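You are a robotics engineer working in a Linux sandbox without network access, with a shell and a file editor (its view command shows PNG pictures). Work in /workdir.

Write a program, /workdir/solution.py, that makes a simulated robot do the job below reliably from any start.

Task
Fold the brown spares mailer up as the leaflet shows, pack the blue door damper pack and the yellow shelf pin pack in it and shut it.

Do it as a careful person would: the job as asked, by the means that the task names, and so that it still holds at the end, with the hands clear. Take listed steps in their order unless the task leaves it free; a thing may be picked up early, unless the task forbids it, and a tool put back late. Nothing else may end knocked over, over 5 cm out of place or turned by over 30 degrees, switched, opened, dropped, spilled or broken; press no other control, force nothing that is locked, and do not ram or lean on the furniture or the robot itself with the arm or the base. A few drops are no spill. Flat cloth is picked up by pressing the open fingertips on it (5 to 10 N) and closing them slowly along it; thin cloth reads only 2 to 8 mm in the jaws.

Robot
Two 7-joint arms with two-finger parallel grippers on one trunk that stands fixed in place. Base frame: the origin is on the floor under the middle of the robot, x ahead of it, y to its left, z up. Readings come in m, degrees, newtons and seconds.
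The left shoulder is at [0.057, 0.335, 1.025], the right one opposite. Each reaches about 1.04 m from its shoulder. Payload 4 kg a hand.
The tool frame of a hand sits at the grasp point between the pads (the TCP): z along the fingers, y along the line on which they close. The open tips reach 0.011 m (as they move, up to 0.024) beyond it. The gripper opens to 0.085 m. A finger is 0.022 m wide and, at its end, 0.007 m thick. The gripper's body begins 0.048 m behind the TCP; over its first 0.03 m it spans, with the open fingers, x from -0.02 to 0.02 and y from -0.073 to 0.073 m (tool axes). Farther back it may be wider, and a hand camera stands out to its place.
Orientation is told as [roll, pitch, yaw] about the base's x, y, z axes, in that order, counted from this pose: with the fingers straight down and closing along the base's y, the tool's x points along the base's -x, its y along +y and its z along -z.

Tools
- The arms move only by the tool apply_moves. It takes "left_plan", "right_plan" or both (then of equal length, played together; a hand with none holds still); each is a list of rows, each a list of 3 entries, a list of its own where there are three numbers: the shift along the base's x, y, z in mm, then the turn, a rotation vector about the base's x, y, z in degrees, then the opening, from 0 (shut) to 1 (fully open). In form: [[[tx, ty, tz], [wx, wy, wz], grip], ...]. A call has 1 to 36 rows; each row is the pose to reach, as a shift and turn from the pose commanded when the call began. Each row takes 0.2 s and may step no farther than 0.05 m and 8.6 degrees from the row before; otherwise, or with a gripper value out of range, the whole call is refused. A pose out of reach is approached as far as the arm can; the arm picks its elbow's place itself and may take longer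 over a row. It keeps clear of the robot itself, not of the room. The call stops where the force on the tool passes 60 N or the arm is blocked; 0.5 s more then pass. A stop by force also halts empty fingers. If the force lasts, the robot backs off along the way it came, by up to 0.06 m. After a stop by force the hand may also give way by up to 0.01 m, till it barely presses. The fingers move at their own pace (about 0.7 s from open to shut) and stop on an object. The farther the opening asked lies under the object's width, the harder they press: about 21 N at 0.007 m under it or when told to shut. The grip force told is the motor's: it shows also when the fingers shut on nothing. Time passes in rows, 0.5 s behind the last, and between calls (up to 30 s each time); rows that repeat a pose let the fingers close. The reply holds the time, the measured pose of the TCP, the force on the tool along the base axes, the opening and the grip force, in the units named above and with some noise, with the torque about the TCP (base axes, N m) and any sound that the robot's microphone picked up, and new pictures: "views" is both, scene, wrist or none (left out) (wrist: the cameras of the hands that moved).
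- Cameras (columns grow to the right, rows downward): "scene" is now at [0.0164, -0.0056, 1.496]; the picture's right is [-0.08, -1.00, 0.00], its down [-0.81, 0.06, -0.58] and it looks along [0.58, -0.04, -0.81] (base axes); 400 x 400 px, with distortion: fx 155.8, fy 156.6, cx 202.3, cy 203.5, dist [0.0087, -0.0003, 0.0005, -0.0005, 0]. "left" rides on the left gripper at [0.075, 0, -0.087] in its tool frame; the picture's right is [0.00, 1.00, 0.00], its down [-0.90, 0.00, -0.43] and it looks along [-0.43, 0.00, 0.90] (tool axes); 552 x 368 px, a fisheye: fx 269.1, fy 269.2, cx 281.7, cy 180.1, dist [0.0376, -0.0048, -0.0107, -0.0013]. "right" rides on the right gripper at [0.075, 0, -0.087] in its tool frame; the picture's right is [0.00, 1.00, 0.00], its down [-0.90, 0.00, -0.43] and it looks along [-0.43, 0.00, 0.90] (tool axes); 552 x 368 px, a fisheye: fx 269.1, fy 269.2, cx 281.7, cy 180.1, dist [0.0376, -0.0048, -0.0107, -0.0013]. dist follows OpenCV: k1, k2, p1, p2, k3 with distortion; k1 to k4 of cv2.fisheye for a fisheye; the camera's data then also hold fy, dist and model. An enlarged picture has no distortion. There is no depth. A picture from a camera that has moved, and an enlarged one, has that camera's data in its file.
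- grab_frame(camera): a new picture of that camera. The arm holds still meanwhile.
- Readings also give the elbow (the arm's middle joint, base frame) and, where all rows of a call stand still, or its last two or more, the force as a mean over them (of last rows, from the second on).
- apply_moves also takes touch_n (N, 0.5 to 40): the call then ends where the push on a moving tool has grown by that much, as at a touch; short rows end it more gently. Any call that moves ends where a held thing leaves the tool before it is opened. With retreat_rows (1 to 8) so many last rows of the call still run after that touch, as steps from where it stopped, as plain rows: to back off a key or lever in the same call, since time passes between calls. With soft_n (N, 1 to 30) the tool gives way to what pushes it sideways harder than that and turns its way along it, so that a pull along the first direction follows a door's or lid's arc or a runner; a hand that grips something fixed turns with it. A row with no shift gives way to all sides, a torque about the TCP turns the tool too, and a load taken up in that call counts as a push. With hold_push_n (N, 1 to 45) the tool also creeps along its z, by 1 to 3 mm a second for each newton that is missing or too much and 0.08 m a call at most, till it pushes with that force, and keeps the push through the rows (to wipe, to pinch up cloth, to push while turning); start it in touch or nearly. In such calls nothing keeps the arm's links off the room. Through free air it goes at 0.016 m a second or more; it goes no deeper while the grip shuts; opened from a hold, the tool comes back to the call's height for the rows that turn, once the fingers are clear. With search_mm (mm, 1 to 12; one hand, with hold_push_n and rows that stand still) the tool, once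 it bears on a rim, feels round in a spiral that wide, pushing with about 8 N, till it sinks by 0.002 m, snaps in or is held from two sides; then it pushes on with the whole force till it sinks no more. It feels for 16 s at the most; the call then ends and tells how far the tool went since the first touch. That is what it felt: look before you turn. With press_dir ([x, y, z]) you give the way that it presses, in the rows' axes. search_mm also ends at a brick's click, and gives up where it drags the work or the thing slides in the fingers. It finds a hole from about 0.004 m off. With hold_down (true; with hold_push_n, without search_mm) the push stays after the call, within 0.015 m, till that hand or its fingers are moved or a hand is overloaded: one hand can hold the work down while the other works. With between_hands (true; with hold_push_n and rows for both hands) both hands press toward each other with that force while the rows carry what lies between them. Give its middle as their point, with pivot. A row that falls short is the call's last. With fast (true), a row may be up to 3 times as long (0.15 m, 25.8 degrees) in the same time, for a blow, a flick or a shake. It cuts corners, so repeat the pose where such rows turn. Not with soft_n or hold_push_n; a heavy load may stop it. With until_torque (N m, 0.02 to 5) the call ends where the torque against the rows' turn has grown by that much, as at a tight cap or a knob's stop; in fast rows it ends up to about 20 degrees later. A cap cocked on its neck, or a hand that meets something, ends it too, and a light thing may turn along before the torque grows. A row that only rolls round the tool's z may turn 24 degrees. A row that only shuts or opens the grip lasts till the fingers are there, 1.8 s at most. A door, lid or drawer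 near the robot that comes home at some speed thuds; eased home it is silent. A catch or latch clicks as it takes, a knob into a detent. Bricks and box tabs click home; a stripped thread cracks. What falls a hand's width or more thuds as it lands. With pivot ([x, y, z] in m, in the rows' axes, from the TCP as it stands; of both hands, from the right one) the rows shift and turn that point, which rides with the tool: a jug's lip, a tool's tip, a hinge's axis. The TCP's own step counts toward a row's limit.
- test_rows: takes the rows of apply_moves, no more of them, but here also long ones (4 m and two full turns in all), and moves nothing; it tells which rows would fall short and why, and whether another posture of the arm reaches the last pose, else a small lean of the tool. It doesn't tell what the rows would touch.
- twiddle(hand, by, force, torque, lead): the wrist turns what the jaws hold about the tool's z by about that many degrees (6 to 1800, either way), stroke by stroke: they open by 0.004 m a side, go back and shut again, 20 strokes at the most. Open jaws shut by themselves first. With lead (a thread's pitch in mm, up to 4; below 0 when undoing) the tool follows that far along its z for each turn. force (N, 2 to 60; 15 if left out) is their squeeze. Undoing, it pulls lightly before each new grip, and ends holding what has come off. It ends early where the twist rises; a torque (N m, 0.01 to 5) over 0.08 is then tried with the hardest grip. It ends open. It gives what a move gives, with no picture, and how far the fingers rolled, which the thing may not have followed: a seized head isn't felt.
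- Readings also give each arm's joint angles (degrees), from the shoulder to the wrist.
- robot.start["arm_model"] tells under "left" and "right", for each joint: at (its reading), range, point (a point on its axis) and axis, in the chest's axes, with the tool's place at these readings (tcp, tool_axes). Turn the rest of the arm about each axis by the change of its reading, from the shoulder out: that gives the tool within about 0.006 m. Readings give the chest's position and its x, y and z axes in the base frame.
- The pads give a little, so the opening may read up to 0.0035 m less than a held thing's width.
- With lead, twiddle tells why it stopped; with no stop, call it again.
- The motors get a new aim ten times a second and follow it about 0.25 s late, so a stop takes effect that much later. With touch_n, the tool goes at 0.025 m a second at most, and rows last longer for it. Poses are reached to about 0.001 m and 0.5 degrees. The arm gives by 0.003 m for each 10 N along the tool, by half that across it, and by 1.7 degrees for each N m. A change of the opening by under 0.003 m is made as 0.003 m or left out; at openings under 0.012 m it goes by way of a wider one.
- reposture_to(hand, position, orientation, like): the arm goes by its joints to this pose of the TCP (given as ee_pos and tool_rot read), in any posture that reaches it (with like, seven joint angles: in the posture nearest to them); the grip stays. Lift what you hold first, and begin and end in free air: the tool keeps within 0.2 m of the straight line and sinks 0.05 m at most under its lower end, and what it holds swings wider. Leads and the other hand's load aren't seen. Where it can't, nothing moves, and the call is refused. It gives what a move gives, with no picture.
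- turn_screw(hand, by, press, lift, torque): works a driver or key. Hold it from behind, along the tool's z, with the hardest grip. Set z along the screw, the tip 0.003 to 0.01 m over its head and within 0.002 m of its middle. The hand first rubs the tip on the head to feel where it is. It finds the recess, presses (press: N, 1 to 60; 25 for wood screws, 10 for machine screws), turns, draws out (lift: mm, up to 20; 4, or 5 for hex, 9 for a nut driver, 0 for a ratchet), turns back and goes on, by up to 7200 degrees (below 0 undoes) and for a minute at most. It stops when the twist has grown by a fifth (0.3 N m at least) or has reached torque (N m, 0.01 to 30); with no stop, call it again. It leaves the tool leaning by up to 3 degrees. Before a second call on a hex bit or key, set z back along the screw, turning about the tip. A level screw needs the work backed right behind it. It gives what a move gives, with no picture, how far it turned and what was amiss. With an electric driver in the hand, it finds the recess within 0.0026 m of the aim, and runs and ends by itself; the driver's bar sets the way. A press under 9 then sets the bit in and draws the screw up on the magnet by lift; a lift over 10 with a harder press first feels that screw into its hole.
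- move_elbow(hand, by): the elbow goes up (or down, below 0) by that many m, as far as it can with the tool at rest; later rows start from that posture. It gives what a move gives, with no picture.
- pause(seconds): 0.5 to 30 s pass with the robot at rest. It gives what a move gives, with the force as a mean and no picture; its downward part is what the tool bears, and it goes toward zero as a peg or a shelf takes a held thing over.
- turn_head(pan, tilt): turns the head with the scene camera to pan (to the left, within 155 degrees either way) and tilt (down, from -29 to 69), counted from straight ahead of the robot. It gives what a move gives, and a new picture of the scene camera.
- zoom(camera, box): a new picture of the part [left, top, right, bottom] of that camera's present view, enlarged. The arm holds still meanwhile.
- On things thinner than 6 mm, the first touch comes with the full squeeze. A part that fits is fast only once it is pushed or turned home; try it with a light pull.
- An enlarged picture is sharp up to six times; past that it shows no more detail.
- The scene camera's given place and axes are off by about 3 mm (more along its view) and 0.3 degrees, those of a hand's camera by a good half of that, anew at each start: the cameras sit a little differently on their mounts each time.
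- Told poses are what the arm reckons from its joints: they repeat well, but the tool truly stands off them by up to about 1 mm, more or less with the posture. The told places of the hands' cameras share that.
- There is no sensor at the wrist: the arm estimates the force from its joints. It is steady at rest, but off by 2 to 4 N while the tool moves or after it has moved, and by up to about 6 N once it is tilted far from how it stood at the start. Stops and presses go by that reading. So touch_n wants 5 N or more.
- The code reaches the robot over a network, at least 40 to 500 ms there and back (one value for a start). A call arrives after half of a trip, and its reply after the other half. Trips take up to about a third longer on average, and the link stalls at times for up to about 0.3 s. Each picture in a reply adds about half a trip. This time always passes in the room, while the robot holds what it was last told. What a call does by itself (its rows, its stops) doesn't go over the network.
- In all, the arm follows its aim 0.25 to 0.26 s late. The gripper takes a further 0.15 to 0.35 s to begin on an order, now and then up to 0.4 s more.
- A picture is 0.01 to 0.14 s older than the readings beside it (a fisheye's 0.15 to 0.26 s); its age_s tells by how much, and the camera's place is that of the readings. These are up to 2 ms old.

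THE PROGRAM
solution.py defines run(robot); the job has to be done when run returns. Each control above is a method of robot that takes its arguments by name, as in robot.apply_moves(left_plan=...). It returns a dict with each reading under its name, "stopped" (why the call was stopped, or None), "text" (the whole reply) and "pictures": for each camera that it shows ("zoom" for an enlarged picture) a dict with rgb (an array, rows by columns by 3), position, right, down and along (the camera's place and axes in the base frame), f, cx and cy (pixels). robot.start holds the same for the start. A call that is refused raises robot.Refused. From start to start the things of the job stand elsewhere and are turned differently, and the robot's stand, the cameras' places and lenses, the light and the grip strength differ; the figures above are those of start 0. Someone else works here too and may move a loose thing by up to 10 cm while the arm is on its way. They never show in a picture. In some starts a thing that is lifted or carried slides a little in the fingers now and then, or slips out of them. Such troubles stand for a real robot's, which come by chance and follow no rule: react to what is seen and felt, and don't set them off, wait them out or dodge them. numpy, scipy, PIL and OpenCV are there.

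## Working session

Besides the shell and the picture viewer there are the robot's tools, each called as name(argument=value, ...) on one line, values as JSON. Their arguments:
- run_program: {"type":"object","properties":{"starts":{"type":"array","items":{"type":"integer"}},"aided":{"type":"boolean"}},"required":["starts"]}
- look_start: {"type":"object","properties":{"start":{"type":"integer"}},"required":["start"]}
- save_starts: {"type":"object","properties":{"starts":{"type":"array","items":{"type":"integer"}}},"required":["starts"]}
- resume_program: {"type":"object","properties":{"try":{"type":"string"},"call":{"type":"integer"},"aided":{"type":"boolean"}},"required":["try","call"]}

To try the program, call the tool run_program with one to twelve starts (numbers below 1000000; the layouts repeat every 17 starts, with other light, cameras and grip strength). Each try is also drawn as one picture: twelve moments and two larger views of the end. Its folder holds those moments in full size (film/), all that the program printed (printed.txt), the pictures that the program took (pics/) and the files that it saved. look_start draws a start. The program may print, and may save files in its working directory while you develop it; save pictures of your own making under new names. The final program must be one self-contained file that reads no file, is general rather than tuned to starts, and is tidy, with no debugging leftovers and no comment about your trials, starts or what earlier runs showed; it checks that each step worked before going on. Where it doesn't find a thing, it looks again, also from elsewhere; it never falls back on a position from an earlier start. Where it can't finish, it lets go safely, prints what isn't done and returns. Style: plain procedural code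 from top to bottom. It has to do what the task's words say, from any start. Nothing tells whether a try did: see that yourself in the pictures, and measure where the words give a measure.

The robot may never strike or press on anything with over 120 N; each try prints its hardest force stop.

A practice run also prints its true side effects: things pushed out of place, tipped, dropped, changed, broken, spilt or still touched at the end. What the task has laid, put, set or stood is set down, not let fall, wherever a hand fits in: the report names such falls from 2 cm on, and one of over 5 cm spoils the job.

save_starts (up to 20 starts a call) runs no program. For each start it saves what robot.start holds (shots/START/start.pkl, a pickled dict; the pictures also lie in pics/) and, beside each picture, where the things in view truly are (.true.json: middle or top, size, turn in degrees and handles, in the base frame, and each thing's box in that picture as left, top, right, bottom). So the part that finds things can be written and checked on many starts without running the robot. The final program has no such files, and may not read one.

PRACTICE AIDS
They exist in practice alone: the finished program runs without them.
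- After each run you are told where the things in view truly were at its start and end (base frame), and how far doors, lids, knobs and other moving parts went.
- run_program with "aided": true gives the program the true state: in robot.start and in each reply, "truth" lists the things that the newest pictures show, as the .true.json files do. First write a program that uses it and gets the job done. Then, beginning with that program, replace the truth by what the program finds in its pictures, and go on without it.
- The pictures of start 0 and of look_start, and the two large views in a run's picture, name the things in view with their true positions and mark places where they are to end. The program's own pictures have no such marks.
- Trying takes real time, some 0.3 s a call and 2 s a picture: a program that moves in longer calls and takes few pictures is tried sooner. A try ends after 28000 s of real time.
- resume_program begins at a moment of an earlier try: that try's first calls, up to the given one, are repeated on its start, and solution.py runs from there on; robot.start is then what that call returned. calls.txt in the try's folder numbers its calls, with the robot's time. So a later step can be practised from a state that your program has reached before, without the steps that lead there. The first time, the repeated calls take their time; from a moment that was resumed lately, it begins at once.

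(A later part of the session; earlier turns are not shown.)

View /workdir/pics/all_scene.png

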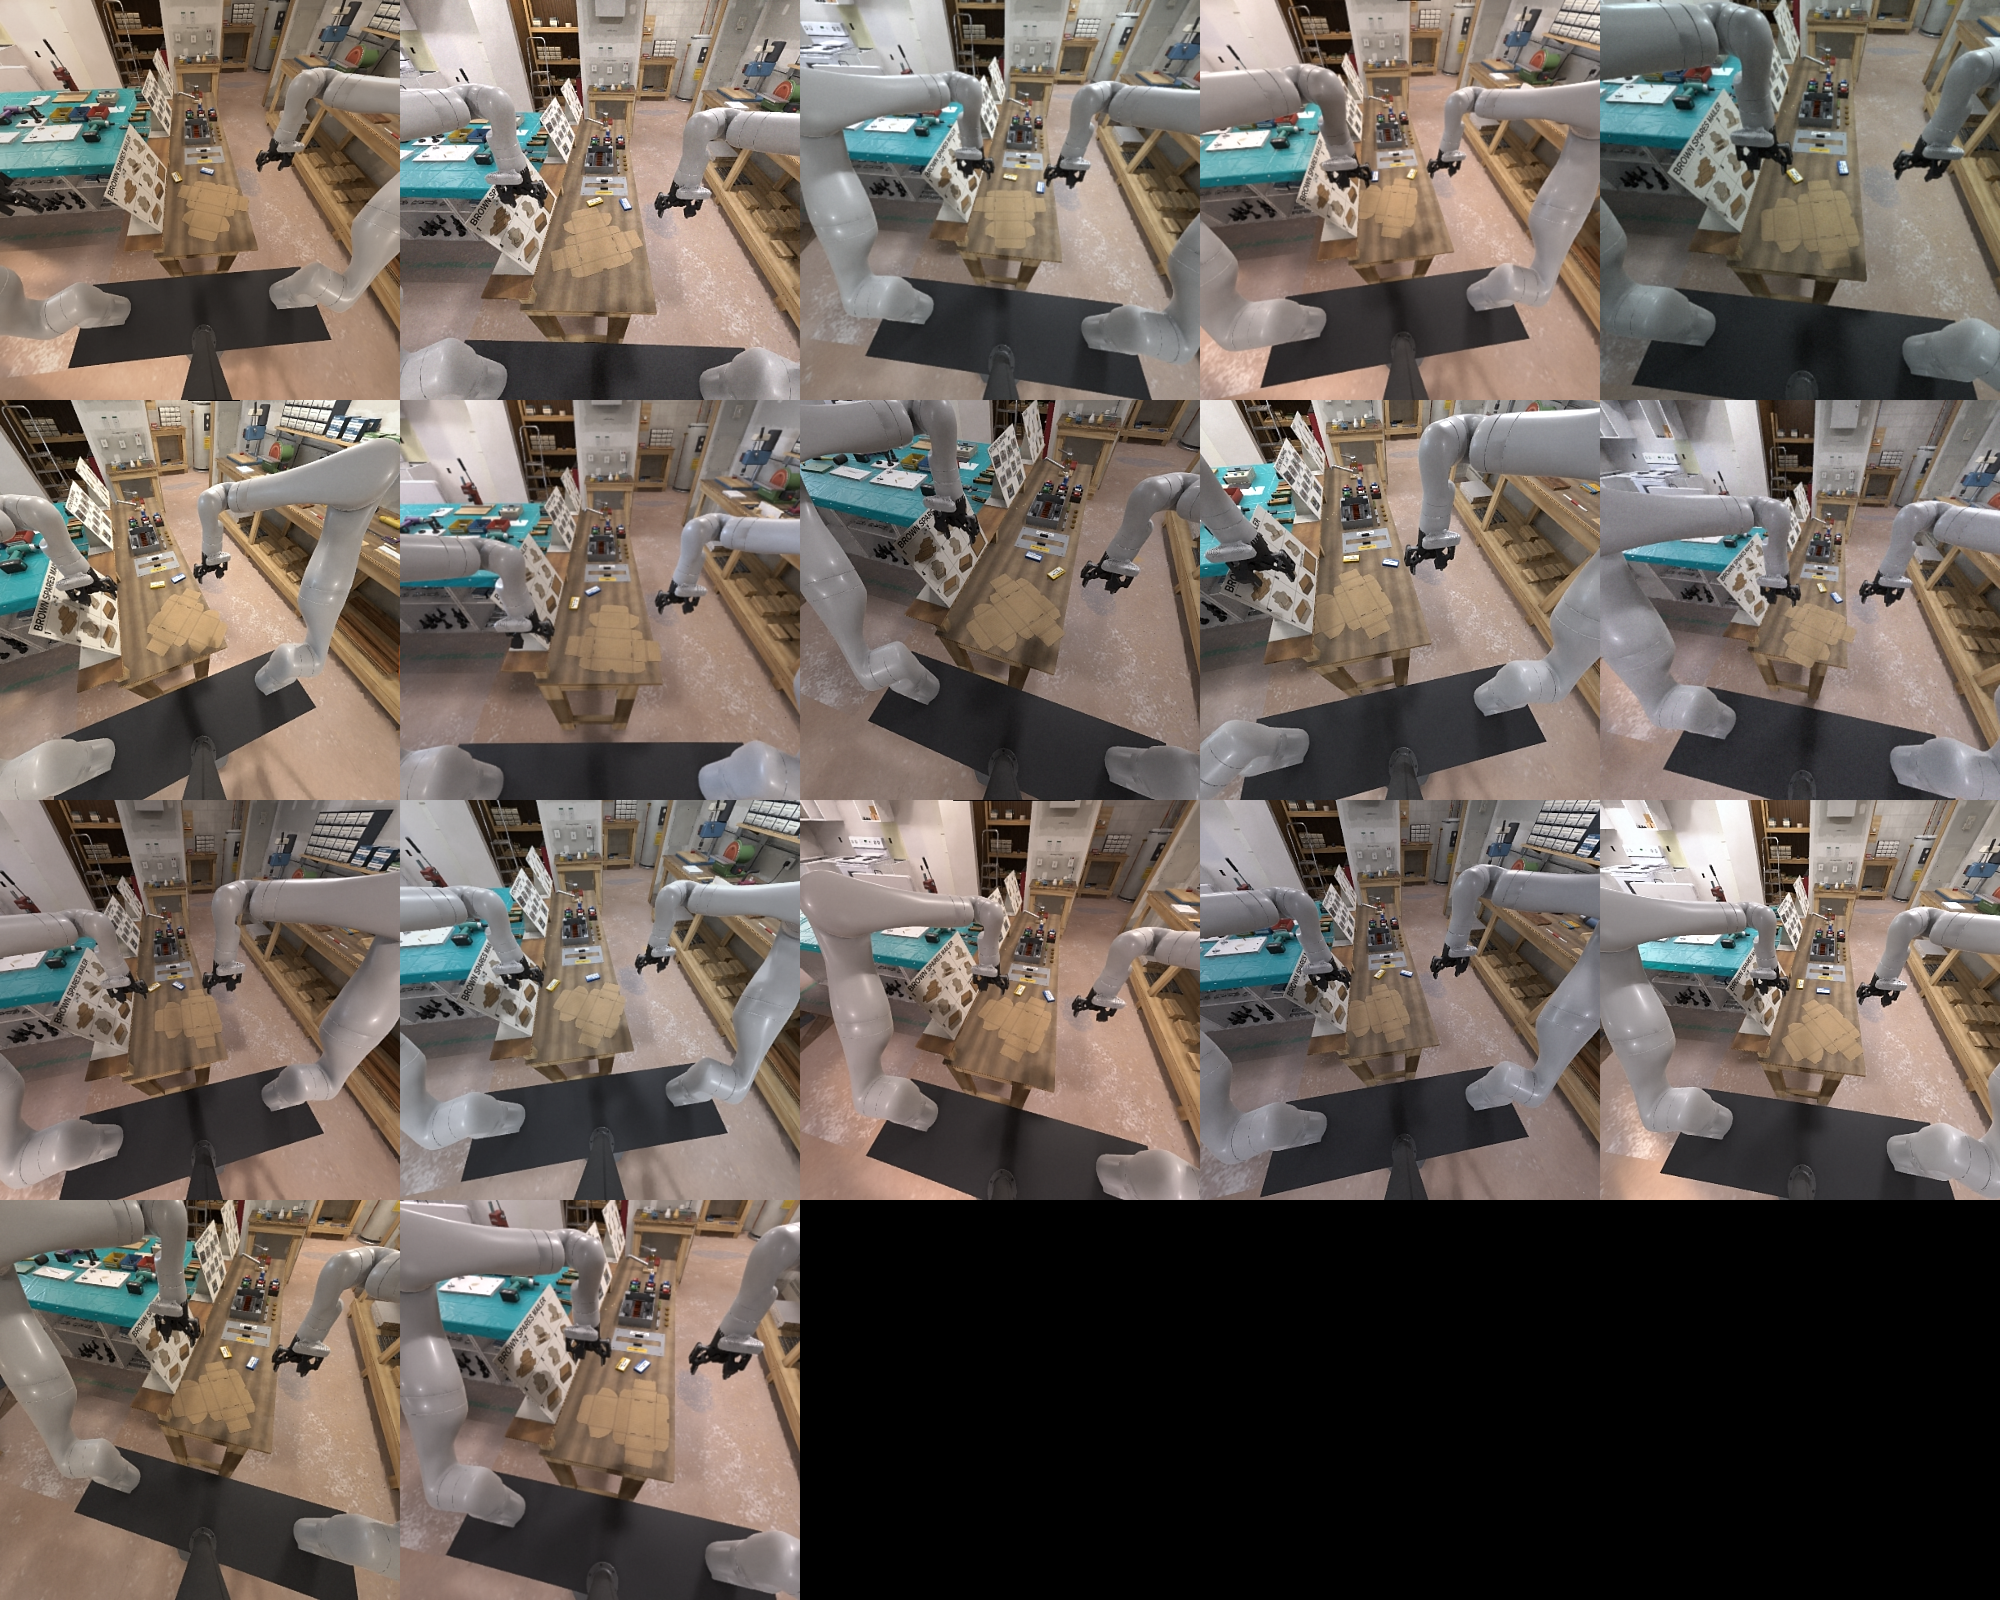

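run_program(starts=[0], aided=true)

```text
start 0: the program ran to its end; ended at 4 s after 4 calls; force stops 0; side effects: none; picture: runs/002_start0/film.png
truly, at the start (base frame, m): brown spares mailer middle [0.6, -0.11, 0.731], turned 71.0 degrees; blue door damper pack middle [0.825, -0.097, 0.738], turned 65.0 degrees; brown spares mailer inside top [0.596, -0.109, 0.733], turned 71.0 degrees; yellow shelf pin pack middle [0.783, 0.115, 0.738], turned -158.0 degrees; brown spares mailer left inner wall middle [0.538, -0.288, 0.731], turned to -0.0 degrees (shut 90.0, open 0.0); brown spares mailer left wall top middle [0.548, -0.257, 0.731], turned to -0.0 degrees (shut 90.0, open 0.0); brown spares mailer left outer wall middle [0.559, -0.226, 0.731], turned to -0.0 degrees (shut 90.0, open 0.0); brown spares mailer left front ear middle [0.642, -0.246, 0.731], turned to -0.0 degrees (shut 90.0, open 0.0); brown spares mailer left back ear middle [0.482, -0.19, 0.731], turned to 0.0 degrees (shut 90.0, open 0.0); brown spares mailer left lid wing middle [0.404, -0.151, 0.731], turned to 0.0 degrees (shut 90.0, open 0.0); brown spares mailer front wall middle [0.681, -0.138, 0.731], turned to 0.0 degrees (shut 90.0, open 0.0); brown spares mailer back wall middle [0.518, -0.082, 0.731], turned to -0.0 degrees (shut 90.0, open 0.0); mailer leaflet middle [0.539, 0.235, 0.987], turned 0.0 degrees; brown spares mailer lid middle [0.439, -0.054, 0.731], turned to -0.0 degrees (shut 90.0, open 0.0)
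truly, at the end (base frame, m): brown spares mailer middle [0.6, -0.11, 0.731], turned 71.0 degrees; blue door damper pack middle [0.825, -0.097, 0.738], turned 65.0 degrees; brown spares mailer inside top [0.596, -0.109, 0.733], turned 71.0 degrees; yellow shelf pin pack middle [0.783, 0.115, 0.738], turned -158.0 degrees; brown spares mailer back wall middle [0.518, -0.082, 0.731], turned to -0.0 degrees (shut 90.0, open 0.0); brown spares mailer lid middle [0.439, -0.054, 0.731], turned to -0.0 degrees (shut 90.0, open 0.0); brown spares mailer left back ear middle [0.482, -0.19, 0.731], turned to 0.0 degrees (shut 90.0, open 0.0); brown spares mailer right back ear middle [0.558, 0.026, 0.731], turned to 0.0 degrees (shut 90.0, open 0.0); brown spares mailer left outer wall middle [0.559, -0.226, 0.731], turned to -0.0 degrees (shut 90.0, open 0.0); brown spares mailer left lid wing middle [0.404, -0.151, 0.731], turned to 0.0 degrees (shut 90.0, open 0.0); brown spares mailer right outer wall middle [0.64, 0.006, 0.731], turned to -0.0 degrees (shut 90.0, open 0.0); brown spares mailer right lid wing middle [0.472, 0.044, 0.731], turned to 0.0 degrees (shut 90.0, open 0.0); brown spares mailer front wall middle [0.681, -0.138, 0.731], turned to 0.0 degrees (shut 90.0, open 0.0); brown spares mailer left wall top middle [0.548, -0.257, 0.731], turned to -0.0 degrees (shut 90.0, open 0.0); mailer leaflet middle [0.539, 0.235, 0.987], turned 0.0 degrees; brown spares mailer tuck flap middle [0.363, -0.027, 0.731], turned to -0.0 degrees (shut 90.0, open 0.0)
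truly, parts that move: brown spares mailer left inner wall turns from 90 (shut) to 0 (open) degrees: -0 at the start, -0 to -0 on the way, -0 at the end; brown spares mailer left wall top turns from 90 (shut) to 0 (open) degrees: -0 at the start, -0 to -0 on the way, -0 at the end; brown spares mailer left outer wall turns from 90 (shut) to 0 (open) degrees: -0 at the start, -0 to -0 on the way, -0 at the end; brown spares mailer left front ear turns from 90 (shut) to 0 (open) degrees: -0 at the start, -0 to -0 on the way, -0 at the end; brown spares mailer left back ear turns from 90 (shut) to 0 (open) degrees: 0 at the start, 0 to 0 on the way, 0 at the end; brown spares mailer left lid wing turns from 90 (shut) to 0 (open) degrees: 0 at the start, 0 to 0 on the way, 0 at the end; brown spares mailer front wall turns from 90 (shut) to 0 (open) degrees: 0 at the start, 0 to 0 on the way, 0 at the end; brown spares mailer back wall turns from 90 (shut) to 0 (open) degrees: -0 at the start, -0 to -0 on the way, -0 at the end
clock: 1.4
left_ee_pos: [0.333, 0.5465, 1.0725]
left_tool_rot: [0.0, 0.0, 0.0]
left_contact_force: [0.0, 0.0, 0.0]
left_ft_torque: [-0.01, -0.01, 0.01]
left_gripper_width: 0.0852
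left_finger_force: 0.1
left_joint angles: [-29.5, 5.3, 10.2, 96.1, -0.9, 78.7, -140.2]
left_elbow: [0.092, 0.3539, 1.4439]
right_ee_pos: [0.5246, -0.3443, 1.015]
right_tool_rot: [0.0, -0.1, -0.1]
right_contact_force: [0.0, 0.1, 0.0]
right_ft_torque: [-0.01, 0.0, 0.0]
right_gripper_width: 0.0852
right_finger_force: 0.1
right_joint angles: [-39.6, 39.2, -69.9, 82.1, 36.7, 83.7, 150.2]
right_elbow: [0.2551, -0.5041, 1.355]
chest position: [-0.0, 0.0001, 1.0247]
chest axes: [[1.0, 0.0, 0.0], [0.0, 1.0, 0.0], [0.0, 0.0, 1.0]]
head pan, tilt: [25.0, 45.0]
3.08 times; it has an f, cx and cy of its own (400, 400, 3)
clock: 4.3
left_ee_pos: [0.3331, 0.5465, 1.0725]
left_tool_rot: [0.0, 0.0, -0.1]
left_contact_force: [-0.2, -0.3, 0.1]
left_ft_torque: [0.07, -0.07, -0.01]
left_gripper_width: 0.0852
left_finger_force: 0.0
left_joint angles: [-29.5, 5.3, 10.2, 96.1, -0.9, 78.7, -140.2]
left_elbow: [0.092, 0.3539, 1.4439]
right_ee_pos: [0.53, -0.0996, 1.0205]
right_tool_rot: [59.9, -0.1, -0.1]
right_contact_force: [-0.6, -1.8, 0.0]
right_ft_torque: [0.21, -0.09, 0.3]
right_gripper_width: 0.0852
right_finger_force: 0.0
right_joint angles: [-44.4, 66.8, -86.8, 95.3, 15.1, 45.8, 155.1]
right_elbow: [0.3269, -0.607, 1.197]
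chest position: [-0.0, 0.0001, 1.0247]
chest axes: [[1.0, 0.0, 0.0], [0.0, 1.0, 0.0], [0.0, 0.0, 1.0]]
head pan, tilt: [25.0, 45.0]
taken
```

```bash
cd /workdir; ls -R runs; cat runs/002_start0/calls.txt; python3 -c "
from PIL import Image
import glob
for f in glob.glob('runs/002_start0/pics/*.png'):
    print(f,Image.open(f).size)
"
```

```text
runs:
002_start0

runs/002_start0:
calls.txt
film
film.png
pics
printed.txt
solution.py

runs/002_start0/film:
00_0s.png
01_0s.png
02_0s.png
03_1s.png
04_1s.png
05_1s.png
06_1s.png
07_1s.png
08_1s.png
09_4s.png
10_4s.png
11_4s.png

runs/002_start0/pics:
000_left.json
000_left.png
000_right.json
000_right.png
000_scene.json
000_scene.png
001_scene.json
001_scene.png
002_zoom.json
002_zoom.png
004_right.json
004_right.png
1 1.4 s turn_head
2 1.6 s zoom
3 4.3 s reposture_to
4 4.4 s grab_frame
runs/002_start0/pics/001_scene.png (400, 400)
runs/002_start0/pics/004_right.png (552, 368)
runs/002_start0/pics/000_scene.png (400, 400)
runs/002_start0/pics/000_left.png (552, 368)
runs/002_start0/pics/000_right.png (552, 368)
runs/002_start0/pics/002_zoom.png (400, 400)
```

View /workdir/runs/002_start0/film.png

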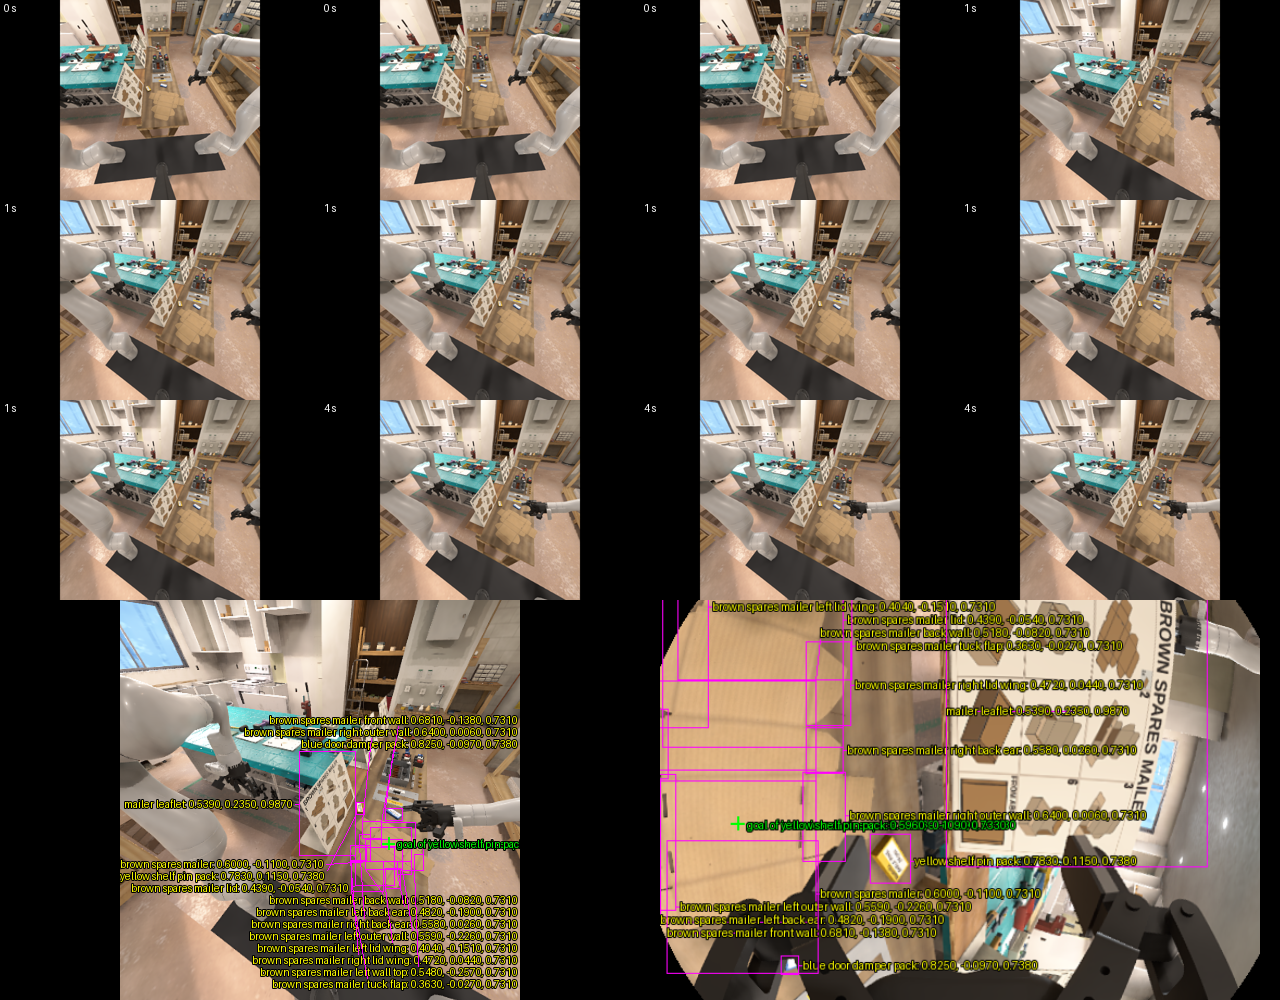

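```bash
cd /workdir; cat > solution.py <<'E'
import numpy as np, cv2, pickle
from scipy.spatial.transform import Rotation as Rot
R0=np.diag([-1.,1,-1])
CP=np.array([0.075,0,-0.087]); CA=np.array([[0,1,0],[-0.9027,0,-0.4303],[-0.4303,0,0.9027]]).T
def campose(pos,along,down):
    along=np.array(along,float); along/=np.linalg.norm(along)
    down=np.array(down,float); down-=along*(down@along); down/=np.linalg.norm(down)
    Rc=np.array([np.cross(down,along),down,along]).T
    R=Rc@CA.T
    return np.array(pos)-R@CP, Rot.from_matrix(R@R0.T).as_euler('xyz',degrees=True)
def proj(p,X):
    d=np.array(X)-p['position']; c=np.array([d@p['right'],d@p['down'],d@p['along']])
    r=np.hypot(c[0],c[1]); t=np.arctan2(r,c[2]); k=p['dist']
    td=t*(1+k[0]*t**2+k[1]*t**4+k[2]*t**6+k[3]*t**8)
    return p['cx']+p['f']*td*c[0]/r, p['cy']+p['fy']*td*c[1]/r
def run(robot):
    c=np.array([0.539,0.235,0.987]); n=np.array([0,-0.877,0.48]); up=np.array([0,0.48,0.877])
    P,E=campose(c+0.33*n+0.03*up*0,-n,up)
    print(P,E)
    r=robot.reposture_to(hand='right',position=list(P),orientation=list(E))
    p=robot.grab_frame(camera='right')['pictures']['right']
    for j in (1,0,-1):
        for i in (-1,0,1):
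            u,v=proj(p,c+np.array([0.137*i,0,0])+up*(0.092*j-0.018)+1e-6)
            robot.zoom(camera='right',box=[u-66,v-44,u+66,v+44])
E
```

```text
(no output)
```

run_program(starts=[0])

```text
start 0: the program ran to its end; ended at 15 s after 11 calls; force stops 0; side effects: none; picture: runs/003_start0/film.png
truly, at the start (base frame, m): brown spares mailer middle [0.6, -0.11, 0.731], turned 71.0 degrees; blue door damper pack middle [0.825, -0.097, 0.738], turned 65.0 degrees; brown spares mailer inside top [0.596, -0.109, 0.733], turned 71.0 degrees; yellow shelf pin pack middle [0.783, 0.115, 0.738], turned -158.0 degrees; brown spares mailer left inner wall middle [0.538, -0.288, 0.731], turned to -0.0 degrees (shut 90.0, open 0.0); brown spares mailer left wall top middle [0.548, -0.257, 0.731], turned to -0.0 degrees (shut 90.0, open 0.0); brown spares mailer left outer wall middle [0.559, -0.226, 0.731], turned to -0.0 degrees (shut 90.0, open 0.0); brown spares mailer left front ear middle [0.642, -0.246, 0.731], turned to -0.0 degrees (shut 90.0, open 0.0); brown spares mailer left back ear middle [0.482, -0.19, 0.731], turned to 0.0 degrees (shut 90.0, open 0.0); brown spares mailer left lid wing middle [0.404, -0.151, 0.731], turned to 0.0 degrees (shut 90.0, open 0.0); brown spares mailer front wall middle [0.681, -0.138, 0.731], turned to 0.0 degrees (shut 90.0, open 0.0); brown spares mailer back wall middle [0.518, -0.082, 0.731], turned to -0.0 degrees (shut 90.0, open 0.0); mailer leaflet middle [0.539, 0.235, 0.987], turned 0.0 degrees; brown spares mailer lid middle [0.439, -0.054, 0.731], turned to -0.0 degrees (shut 90.0, open 0.0)
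truly, at the end (base frame, m): brown spares mailer middle [0.6, -0.11, 0.731], turned 71.0 degrees; blue door damper pack middle [0.825, -0.097, 0.738], turned 65.0 degrees; brown spares mailer inside top [0.596, -0.109, 0.733], turned 71.0 degrees; yellow shelf pin pack middle [0.783, 0.115, 0.738], turned -158.0 degrees; mailer leaflet middle [0.539, 0.235, 0.987], turned 0.0 degrees; brown spares mailer right back ear middle [0.558, 0.026, 0.731], turned to 0.0 degrees (shut 90.0, open 0.0); brown spares mailer right lid wing middle [0.472, 0.044, 0.731], turned to 0.0 degrees (shut 90.0, open 0.0); brown spares mailer right outer wall middle [0.64, 0.006, 0.731], turned to -0.0 degrees (shut 90.0, open 0.0); brown spares mailer right wall top middle [0.651, 0.037, 0.731], turned to 0.0 degrees (shut 90.0, open 0.0); brown spares mailer right inner wall middle [0.662, 0.068, 0.731], turned to 0.0 degrees (shut 90.0, open 0.0); brown spares mailer back wall middle [0.518, -0.082, 0.731], turned to -0.0 degrees (shut 90.0, open 0.0); brown spares mailer lid middle [0.439, -0.054, 0.731], turned to -0.0 degrees (shut 90.0, open 0.0); brown spares mailer tuck flap middle [0.363, -0.027, 0.731], turned to -0.0 degrees (shut 90.0, open 0.0); brown spares mailer right front ear middle [0.718, -0.029, 0.731], turned to -0.0 degrees (shut 90.0, open 0.0)
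truly, parts that move: brown spares mailer left inner wall turns from 90 (shut) to 0 (open) degrees: -0 at the start, -0 to -0 on the way, -0 at the end; brown spares mailer left wall top turns from 90 (shut) to 0 (open) degrees: -0 at the start, -0 to -0 on the way, -0 at the end; brown spares mailer left outer wall turns from 90 (shut) to 0 (open) degrees: -0 at the start, -0 to -0 on the way, -0 at the end; brown spares mailer left front ear turns from 90 (shut) to 0 (open) degrees: -0 at the start, -0 to -0 on the way, -0 at the end; brown spares mailer left back ear turns from 90 (shut) to 0 (open) degrees: 0 at the start, 0 to 0 on the way, 0 at the end; brown spares mailer left lid wing turns from 90 (shut) to 0 (open) degrees: 0 at the start, 0 to 0 on the way, 0 at the end; brown spares mailer front wall turns from 90 (shut) to 0 (open) degrees: 0 at the start, 0 to 0 on the way, 0 at the end; brown spares mailer back wall turns from 90 (shut) to 0 (open) degrees: -0 at the start, -0 to -0 on the way, -0 at the end
[0.539      0.05732228 1.1187498 ] [ 3.81666562e-14 -3.58209585e+01  9.00000000e+01]
```

```bash
cd /workdir; python3 -c "
from PIL import Image
import glob
fs=sorted(glob.glob('runs/003_start0/pics/*zoom.png'))
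ims=[Image.open(f) for f in fs]
w,h=ims[0].size
print(w,h)
W=Image.new('RGB',(3*w,3*h))
for k,im in enumerate(ims):
    W.paste(im,((2-k%3)*w,(2-k//3)*h))
W.rotate(180).save('pics/leaf.png')
Image.open('runs/003_start0/pics/002_right.png').rotate(180).resize((1656,1104),Image.LANCZOS).save('pics/leaf0.png')
"
```

```text
552 552Traceback (most recent call last):
  File "<string>", line 12, in <module>
    Image.open('runs/003_start0/pics/002_right.png').rotate(180).resize((1656,1104),Image.LANCZOS).save('pics/leaf0.png')
    ~~~~~~~~~~^^^^^^^^^^^^^^^^^^^^^^^^^^^^^^^^^^^^^^
    fp = builtins.open(filename, "rb")
FileNotFoundError: [Errno 2] No such file or directory: 'runs/003_start0/pics/002_right.png'
```

View /workdir/pics/leaf.png

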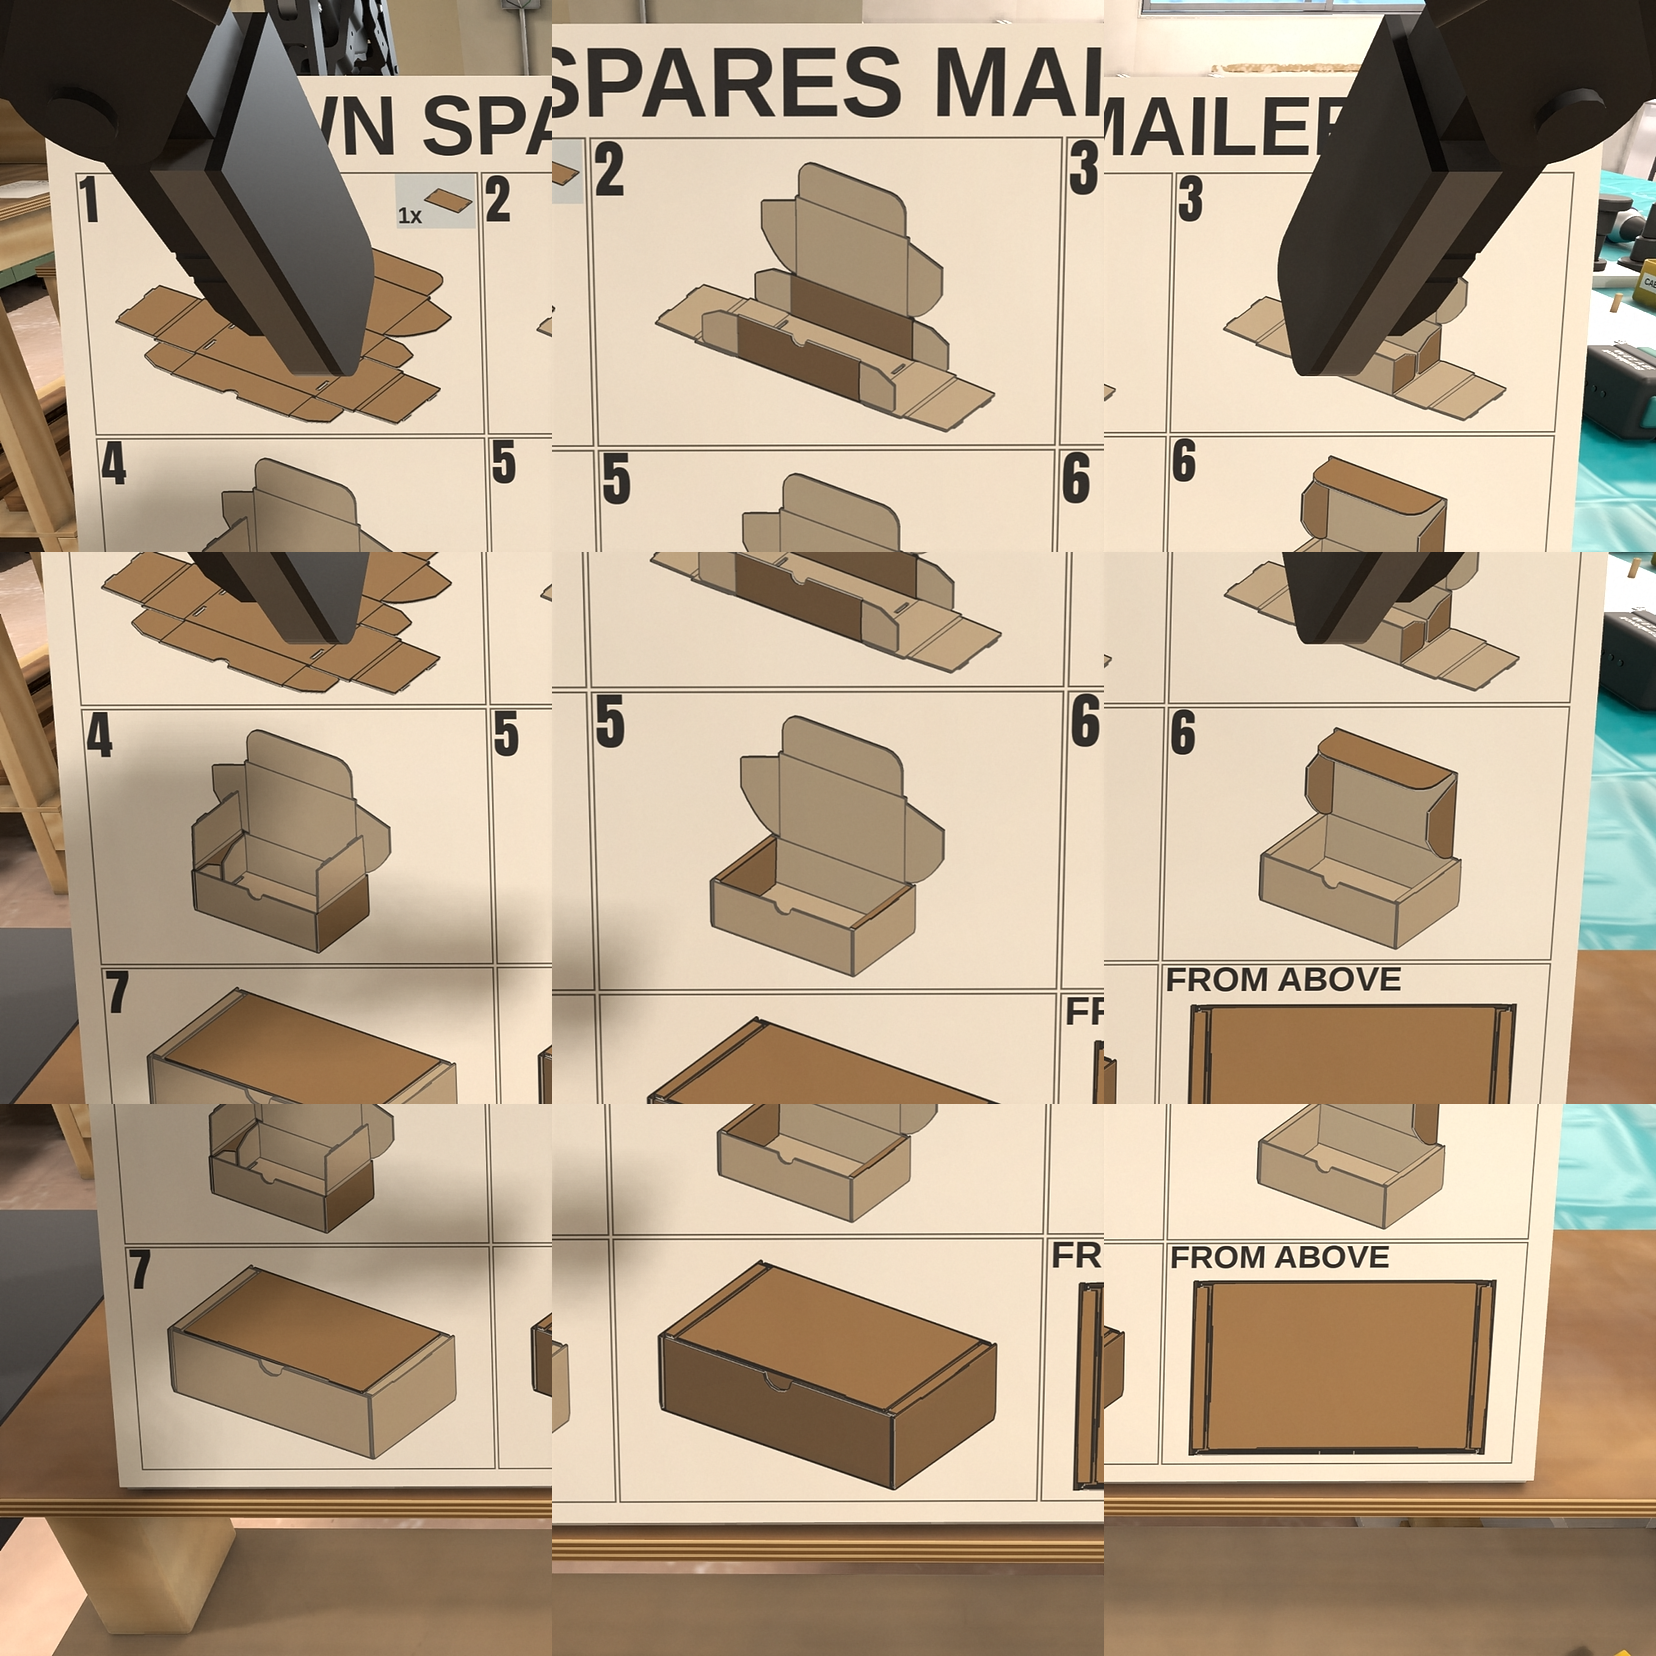

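```bash
cd /workdir; cat > geo.py <<'E'
import json,numpy as np,collections
D=collections.defaultdict(lambda: collections.defaultdict(list))
for s in range(17):
    T={}
    for c in ['scene','right','left']:
        for t in json.load(open(f'shots/{s}/pics/000_{c}.true.json'))['things']:
            T[t['name']]=t
    m=T['brown spares mailer']; c=np.array(m['centre']); 
    # refine yaw from all
    a=np.radians(m['yaw']); R=np.array([[np.cos(a),np.sin(a),0],[-np.sin(a),np.cos(a),0],[0,0,1]])
    for n,t in T.items():
        if 'pivot' in t:
            n=n.replace('brown spares mailer ','')
            D[n]['c'].append(R@(np.array(t['centre'])-c)); D[n]['p'].append(R@(np.array(t['pivot'])-c)); D[n]['a'].append(R@np.array(t['axis']))
            if 'handles' in t: D[n]['h'].append(R@(np.array(t['handles'][0])-c))
    D['inside']['c'].append(R@(np.array(T['brown spares mailer inside']['top'])-c))
for n,d in sorted(D.items()):
    print(n,len(d['c']),{k:np.round(np.mean(v,0)*(1000 if k!='a' else 1),1).tolist() for k,v in d.items()})
E
python3 geo.py
cat > solution.py <<'E'
import numpy as np, cv2, pickle
from scipy.spatial.transform import Rotation as Rot
R0=np.diag([-1.,1,-1])
CP=np.array([0.075,0,-0.087]); CA=np.array([[0,1,0],[-0.9027,0,-0.4303],[-0.4303,0,0.9027]]).T
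def campose(pos,along,down):
    along=np.array(along,float); along/=np.linalg.norm(along)
    down=np.array(down,float); down-=along*(down@along); down/=np.linalg.norm(down)
    Rc=np.array([np.cross(down,along),down,along]).T
    R=Rc@CA.T
    return np.array(pos)-R@CP, Rot.from_matrix(R@R0.T).as_euler('xyz',degrees=True)
def proj(p,X):
    d=np.array(X)-p['position']; c=np.array([d@p['right'],d@p['down'],d@p['along']])
    r=np.hypot(c[0],c[1]); t=np.arctan2(r,c[2]); k=p['dist']
    td=t*(1+k[0]*t**2+k[1]*t**4+k[2]*t**6+k[3]*t**8)
    return p['cx']+p['f']*td*c[0]/r, p['cy']+p['fy']*td*c[1]/r
def run(robot):
    c=np.array([0.6,-0.11,0.733]); a=np.radians(71); ex=np.array([np.cos(a),np.sin(a),0]); ey=np.array([-np.sin(a),np.cos(a),0])
    out=[]
    for (x,y) in [(0,0.0),(0,0.17)]:
        P,E=campose(c+x*ex+y*ey+[0,0,0.26],[0,0,-1],-ey)
        r=robot.reposture_to(hand='right',position=list(P),orientation=list(E))
        p=robot.grab_frame(camera='right')['pictures']['right']
        out.append(p)
        for dy in ((-0.06,0.05) if y==0 else (-0.03,0.07)):
          for dx in ((-0.16,-0.06,0.06,0.16) if y==0 else (-0.075,0.075)):
            u,v=proj(p,c+(x+dx)*ex+(y+dy)*ey+1e-6)
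            out.append(robot.zoom(camera='right',box=[u-70,v-70,u+70,v+70])['pictures']['zoom'])
    pickle.dump(out,open('top.pkl','wb'))
E
```

```text
back wall 14 {'c': [-0.3, 86.1, 0.0], 'p': [-0.0, 56.6, 0.0], 'a': [1.0, 0.0, 0.0]}
front wall 11 {'c': [0.1, -85.5, 0.0], 'p': [-0.0, -56.1, 0.0], 'a': [-1.0, -0.0, 0.0]}
inside 17 {'c': [-0.1, 3.9, 2.0]}
left back ear 15 {'c': [-114.9, 84.7, 0.0], 'p': [-89.9, 86.8, 0.0], 'a': [-0.0, 1.0, 0.0], 'h': [-134.4, 80.7, 0.0]}
left front ear 15 {'c': [-114.4, -85.0, 0.0], 'p': [-89.7, -86.9, 0.0], 'a': [-0.0, 1.0, 0.0], 'h': [-134.3, -81.0, 0.0]}
left inner wall 14 {'c': [-188.2, -0.2, 0.0], 'p': [-159.1, -0.1, 0.0], 'a': [-0.0, 1.0, 0.0], 'h': [-209.4, -0.2, 0.0]}
left lid wing 13 {'c': [-104.0, 171.2, 0.0], 'p': [-82.3, 168.9, 0.0], 'a': [-0.0, 1.0, 0.0], 'h': [-124.2, 182.9, 0.0]}
left outer wall 16 {'c': [-123.0, -0.1, 0.0], 'p': [-93.2, -0.0, 0.0], 'a': [-0.0, 1.0, 0.0]}
left wall top 15 {'c': [-155.8, -0.2, 0.0], 'p': [-152.3, -0.2, 0.0], 'a': [-0.0, 1.0, 0.0]}
lid 12 {'c': [-0.1, 170.7, 0.0], 'p': [-0.1, 115.6, 0.0], 'a': [1.0, 0.0, 0.0]}
right back ear 10 {'c': [114.7, 84.7, 0.0], 'p': [89.8, 86.8, 0.0], 'a': [0.0, -1.0, 0.0], 'h': [134.3, 80.7, 0.0]}
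right front ear 8 {'c': [115.4, -84.0, 0.0], 'p': [90.7, -86.2, 0.0], 'a': [0.0, -1.0, 0.0], 'h': [134.9, -80.0, 0.0]}
right inner wall 7 {'c': [188.1, 0.7, 0.0], 'p': [159.0, 0.6, 0.0], 'a': [0.0, -1.0, 0.0], 'h': [209.6, 0.8, 0.0]}
right lid wing 12 {'c': [103.6, 171.4, 0.0], 'p': [81.8, 169.0, 0.0], 'a': [0.0, -1.0, 0.0], 'h': [123.7, 183.0, 0.0]}
right outer wall 6 {'c': [123.0, 0.5, 0.0], 'p': [93.5, 0.2, 0.0], 'a': [0.0, -1.0, 0.0]}
right wall top 6 {'c': [155.9, 0.6, 0.0], 'p': [152.3, 0.6, 0.0], 'a': [0.0, -1.0, 0.0]}
tuck flap 11 {'c': [-0.4, 251.3, 0.0], 'p': [-0.3, 225.1, 0.0], 'a': [1.0, 0.0, 0.0], 'h': [-0.5, 269.3, 0.0]}
```

run_program(starts=[0])

```text
start 0: the program ran to its end; ended at 9 s after 16 calls; force stops 0; side effects: none; picture: runs/004_start0/film.png
truly, at the start (base frame, m): brown spares mailer middle [0.6, -0.11, 0.731], turned 71.0 degrees; blue door damper pack middle [0.825, -0.097, 0.738], turned 65.0 degrees; brown spares mailer inside top [0.596, -0.109, 0.733], turned 71.0 degrees; yellow shelf pin pack middle [0.783, 0.115, 0.738], turned -158.0 degrees; brown spares mailer left inner wall middle [0.538, -0.288, 0.731], turned to -0.0 degrees (shut 90.0, open 0.0); brown spares mailer left wall top middle [0.548, -0.257, 0.731], turned to -0.0 degrees (shut 90.0, open 0.0); brown spares mailer left outer wall middle [0.559, -0.226, 0.731], turned to -0.0 degrees (shut 90.0, open 0.0); brown spares mailer left front ear middle [0.642, -0.246, 0.731], turned to -0.0 degrees (shut 90.0, open 0.0); brown spares mailer left back ear middle [0.482, -0.19, 0.731], turned to 0.0 degrees (shut 90.0, open 0.0); brown spares mailer left lid wing middle [0.404, -0.151, 0.731], turned to 0.0 degrees (shut 90.0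, open 0.0); brown spares mailer front wall middle [0.681, -0.138, 0.731], turned to 0.0 degrees (shut 90.0, open 0.0); brown spares mailer back wall middle [0.518, -0.082, 0.731], turned to -0.0 degrees (shut 90.0, open 0.0); mailer leaflet middle [0.539, 0.235, 0.987], turned 0.0 degrees; brown spares mailer lid middle [0.439, -0.054, 0.731], turned to -0.0 degrees (shut 90.0, open 0.0)
truly, at the end (base frame, m): brown spares mailer middle [0.6, -0.11, 0.731], turned 71.0 degrees; brown spares mailer inside top [0.596, -0.109, 0.733], turned 71.0 degrees; yellow shelf pin pack middle [0.783, 0.115, 0.738], turned -158.0 degrees; brown spares mailer lid middle [0.439, -0.054, 0.731], turned to -0.0 degrees (shut 90.0, open 0.0); brown spares mailer back wall middle [0.518, -0.082, 0.731], turned to -0.0 degrees (shut 90.0, open 0.0); brown spares mailer left lid wing middle [0.404, -0.151, 0.731], turned to 0.0 degrees (shut 90.0, open 0.0); brown spares mailer right lid wing middle [0.472, 0.044, 0.731], turned to 0.0 degrees (shut 90.0, open 0.0); brown spares mailer tuck flap middle [0.363, -0.027, 0.731], turned to -0.0 degrees (shut 90.0, open 0.0); brown spares mailer left back ear middle [0.482, -0.19, 0.731], turned to 0.0 degrees (shut 90.0, open 0.0); brown spares mailer right back ear middle [0.558, 0.026, 0.731], turned to 0.0 degrees (shut 90.0, open 0.0); brown spares mailer left outer wall middle [0.559, -0.226, 0.731], turned to -0.0 degrees (shut 90.0, open 0.0); brown spares mailer right outer wall middle [0.64, 0.006, 0.731], turned to -0.0 degrees (shut 90.0, open 0.0); brown spares mailer front wall middle [0.681, -0.138, 0.731], turned to 0.0 degrees (shut 90.0, open 0.0); brown spares mailer left inner wall middle [0.538, -0.288, 0.731], turned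 to -0.0 degrees (shut 90.0, open 0.0); brown spares mailer right inner wall middle [0.662, 0.068, 0.731], turned to 0.0 degrees (shut 90.0, open 0.0); brown spares mailer left front ear middle [0.642, -0.246, 0.731], turned to -0.0 degrees (shut 90.0, open 0.0)
truly, parts that move: brown spares mailer left inner wall turns from 90 (shut) to 0 (open) degrees: -0 at the start, -0 to -0 on the way, -0 at the end; brown spares mailer left wall top turns from 90 (shut) to 0 (open) degrees: -0 at the start, -0 to -0 on the way, -0 at the end; brown spares mailer left outer wall turns from 90 (shut) to 0 (open) degrees: -0 at the start, -0 to -0 on the way, -0 at the end; brown spares mailer left front ear turns from 90 (shut) to 0 (open) degrees: -0 at the start, -0 to -0 on the way, -0 at the end; brown spares mailer left back ear turns from 90 (shut) to 0 (open) degrees: 0 at the start, 0 to 0 on the way, 0 at the end; brown spares mailer left lid wing turns from 90 (shut) to 0 (open) degrees: 0 at the start, 0 to 0 on the way, 0 at the end; brown spares mailer front wall turns from 90 (shut) to 0 (open) degrees: 0 at the start, 0 to 0 on the way, 0 at the end; brown spares mailer back wall turns from 90 (shut) to 0 (open) degrees: -0 at the start, -0 to -0 on the way, -0 at the end
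```

```bash
cd /workdir; ls runs/004_start0; cat > tl.py <<'E'
import numpy as np, cv2, pickle
def project(p,X):
    d=np.asarray(X,float)-p['position']; x=d@p['right']; y=d@p['down']; z=d@p['along']
    fy=p.get('fy',p['f'])
    if p.get('model')=='fisheye':
        r=np.hypot(x,y)+1e-12; t=np.arctan2(r,z); k=p['dist']
        td=t*(1+k[0]*t**2+k[1]*t**4+k[2]*t**6+k[3]*t**8); a=td*x/r; b=td*y/r
    else:
        z=np.maximum(z,1e-6); a=x/z; b=y/z
        if p.get('model')=='radial':
            k=p['dist']; r2=a*a+b*b; s=1+k[0]*r2+k[1]*r2*r2+k[4]*r2**3
            a,b=a*s+2*k[2]*a*b+k[3]*(r2+2*a*a), b*s+k[2]*(r2+2*b*b)+2*k[3]*a*b
    return np.stack([p['cx']+p['f']*a,p['cy']+fy*b],-1)
E
python3 - <<'E'
import sys; sys.path.insert(0,'/workdir')
from tl import *
import glob
out=pickle.load(open(glob.glob('/workdir/runs/004_start0/**/top.pkl',recursive=True)[0],'rb'))
print({k:v for k,v in out[1].items() if k!='rgb'})
c=np.array([0.6,-0.11,0.733]); a=np.radians(70.8); ex=np.array([np.cos(a),np.sin(a),0]); ey=np.array([-np.sin(a),np.cos(a),0])
S=4
xs=np.arange(-235*S,235*S)/S; ys=np.arange(295*S,-130*S,-1)/S
X,Y=np.meshgrid(xs,ys)
P=c+X[...,None]/1000*ex+Y[...,None]/1000*ey
img=np.zeros(X.shape+(3,),np.uint8); best=np.full(X.shape,1e9)
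for p in out:
    if p['rgb'].shape[0]!=552: continue
    uv=project(p,P).astype(np.float32)
    d=np.abs(uv-276).max(-1)
    im=cv2.remap(p['rgb'],uv[...,0],uv[...,1],cv2.INTER_CUBIC)
    m=(d<best)&(d<275); img[m]=im[m]; best[m]=d[m]
cv2.imwrite('/workdir/pics/ortho_raw.png',img[...,::-1])
for x in range(-220,240,20):
    u=int((x+235)*S); cv2.line(img,(u,0),(u,12),(0,0,255),1); cv2.putText(img,str(x),(u-15,28),0,0.45,(0,0,255),1)
    for y in range(-120,300,20):
        cv2.circle(img,(u,int((295-y)*S)),1,(0,0,255),-1)
for y in range(-120,300,20):
    v=int((295-y)*S); cv2.putText(img,str(y),(2,v+4),0,0.45,(0,0,255),1)
cv2.imwrite('/workdir/pics/ortho.png',img[...,::-1])
E
```

```text
calls.txt
film
film.png
pics
printed.txt
solution.py
top.pkl
{'position': array([ 0.6003, -0.1102,  0.9927]), 'right': array([3.264e-01, 9.453e-01, 1.000e-04]), 'down': array([ 9.453e-01, -3.264e-01, -9.000e-04]), 'along': array([-8.e-04,  3.e-04, -1.e+00]), 'f': 664.8, 'cx': 749.9, 'cy': 82.6, 'age_s': 0.185}
```

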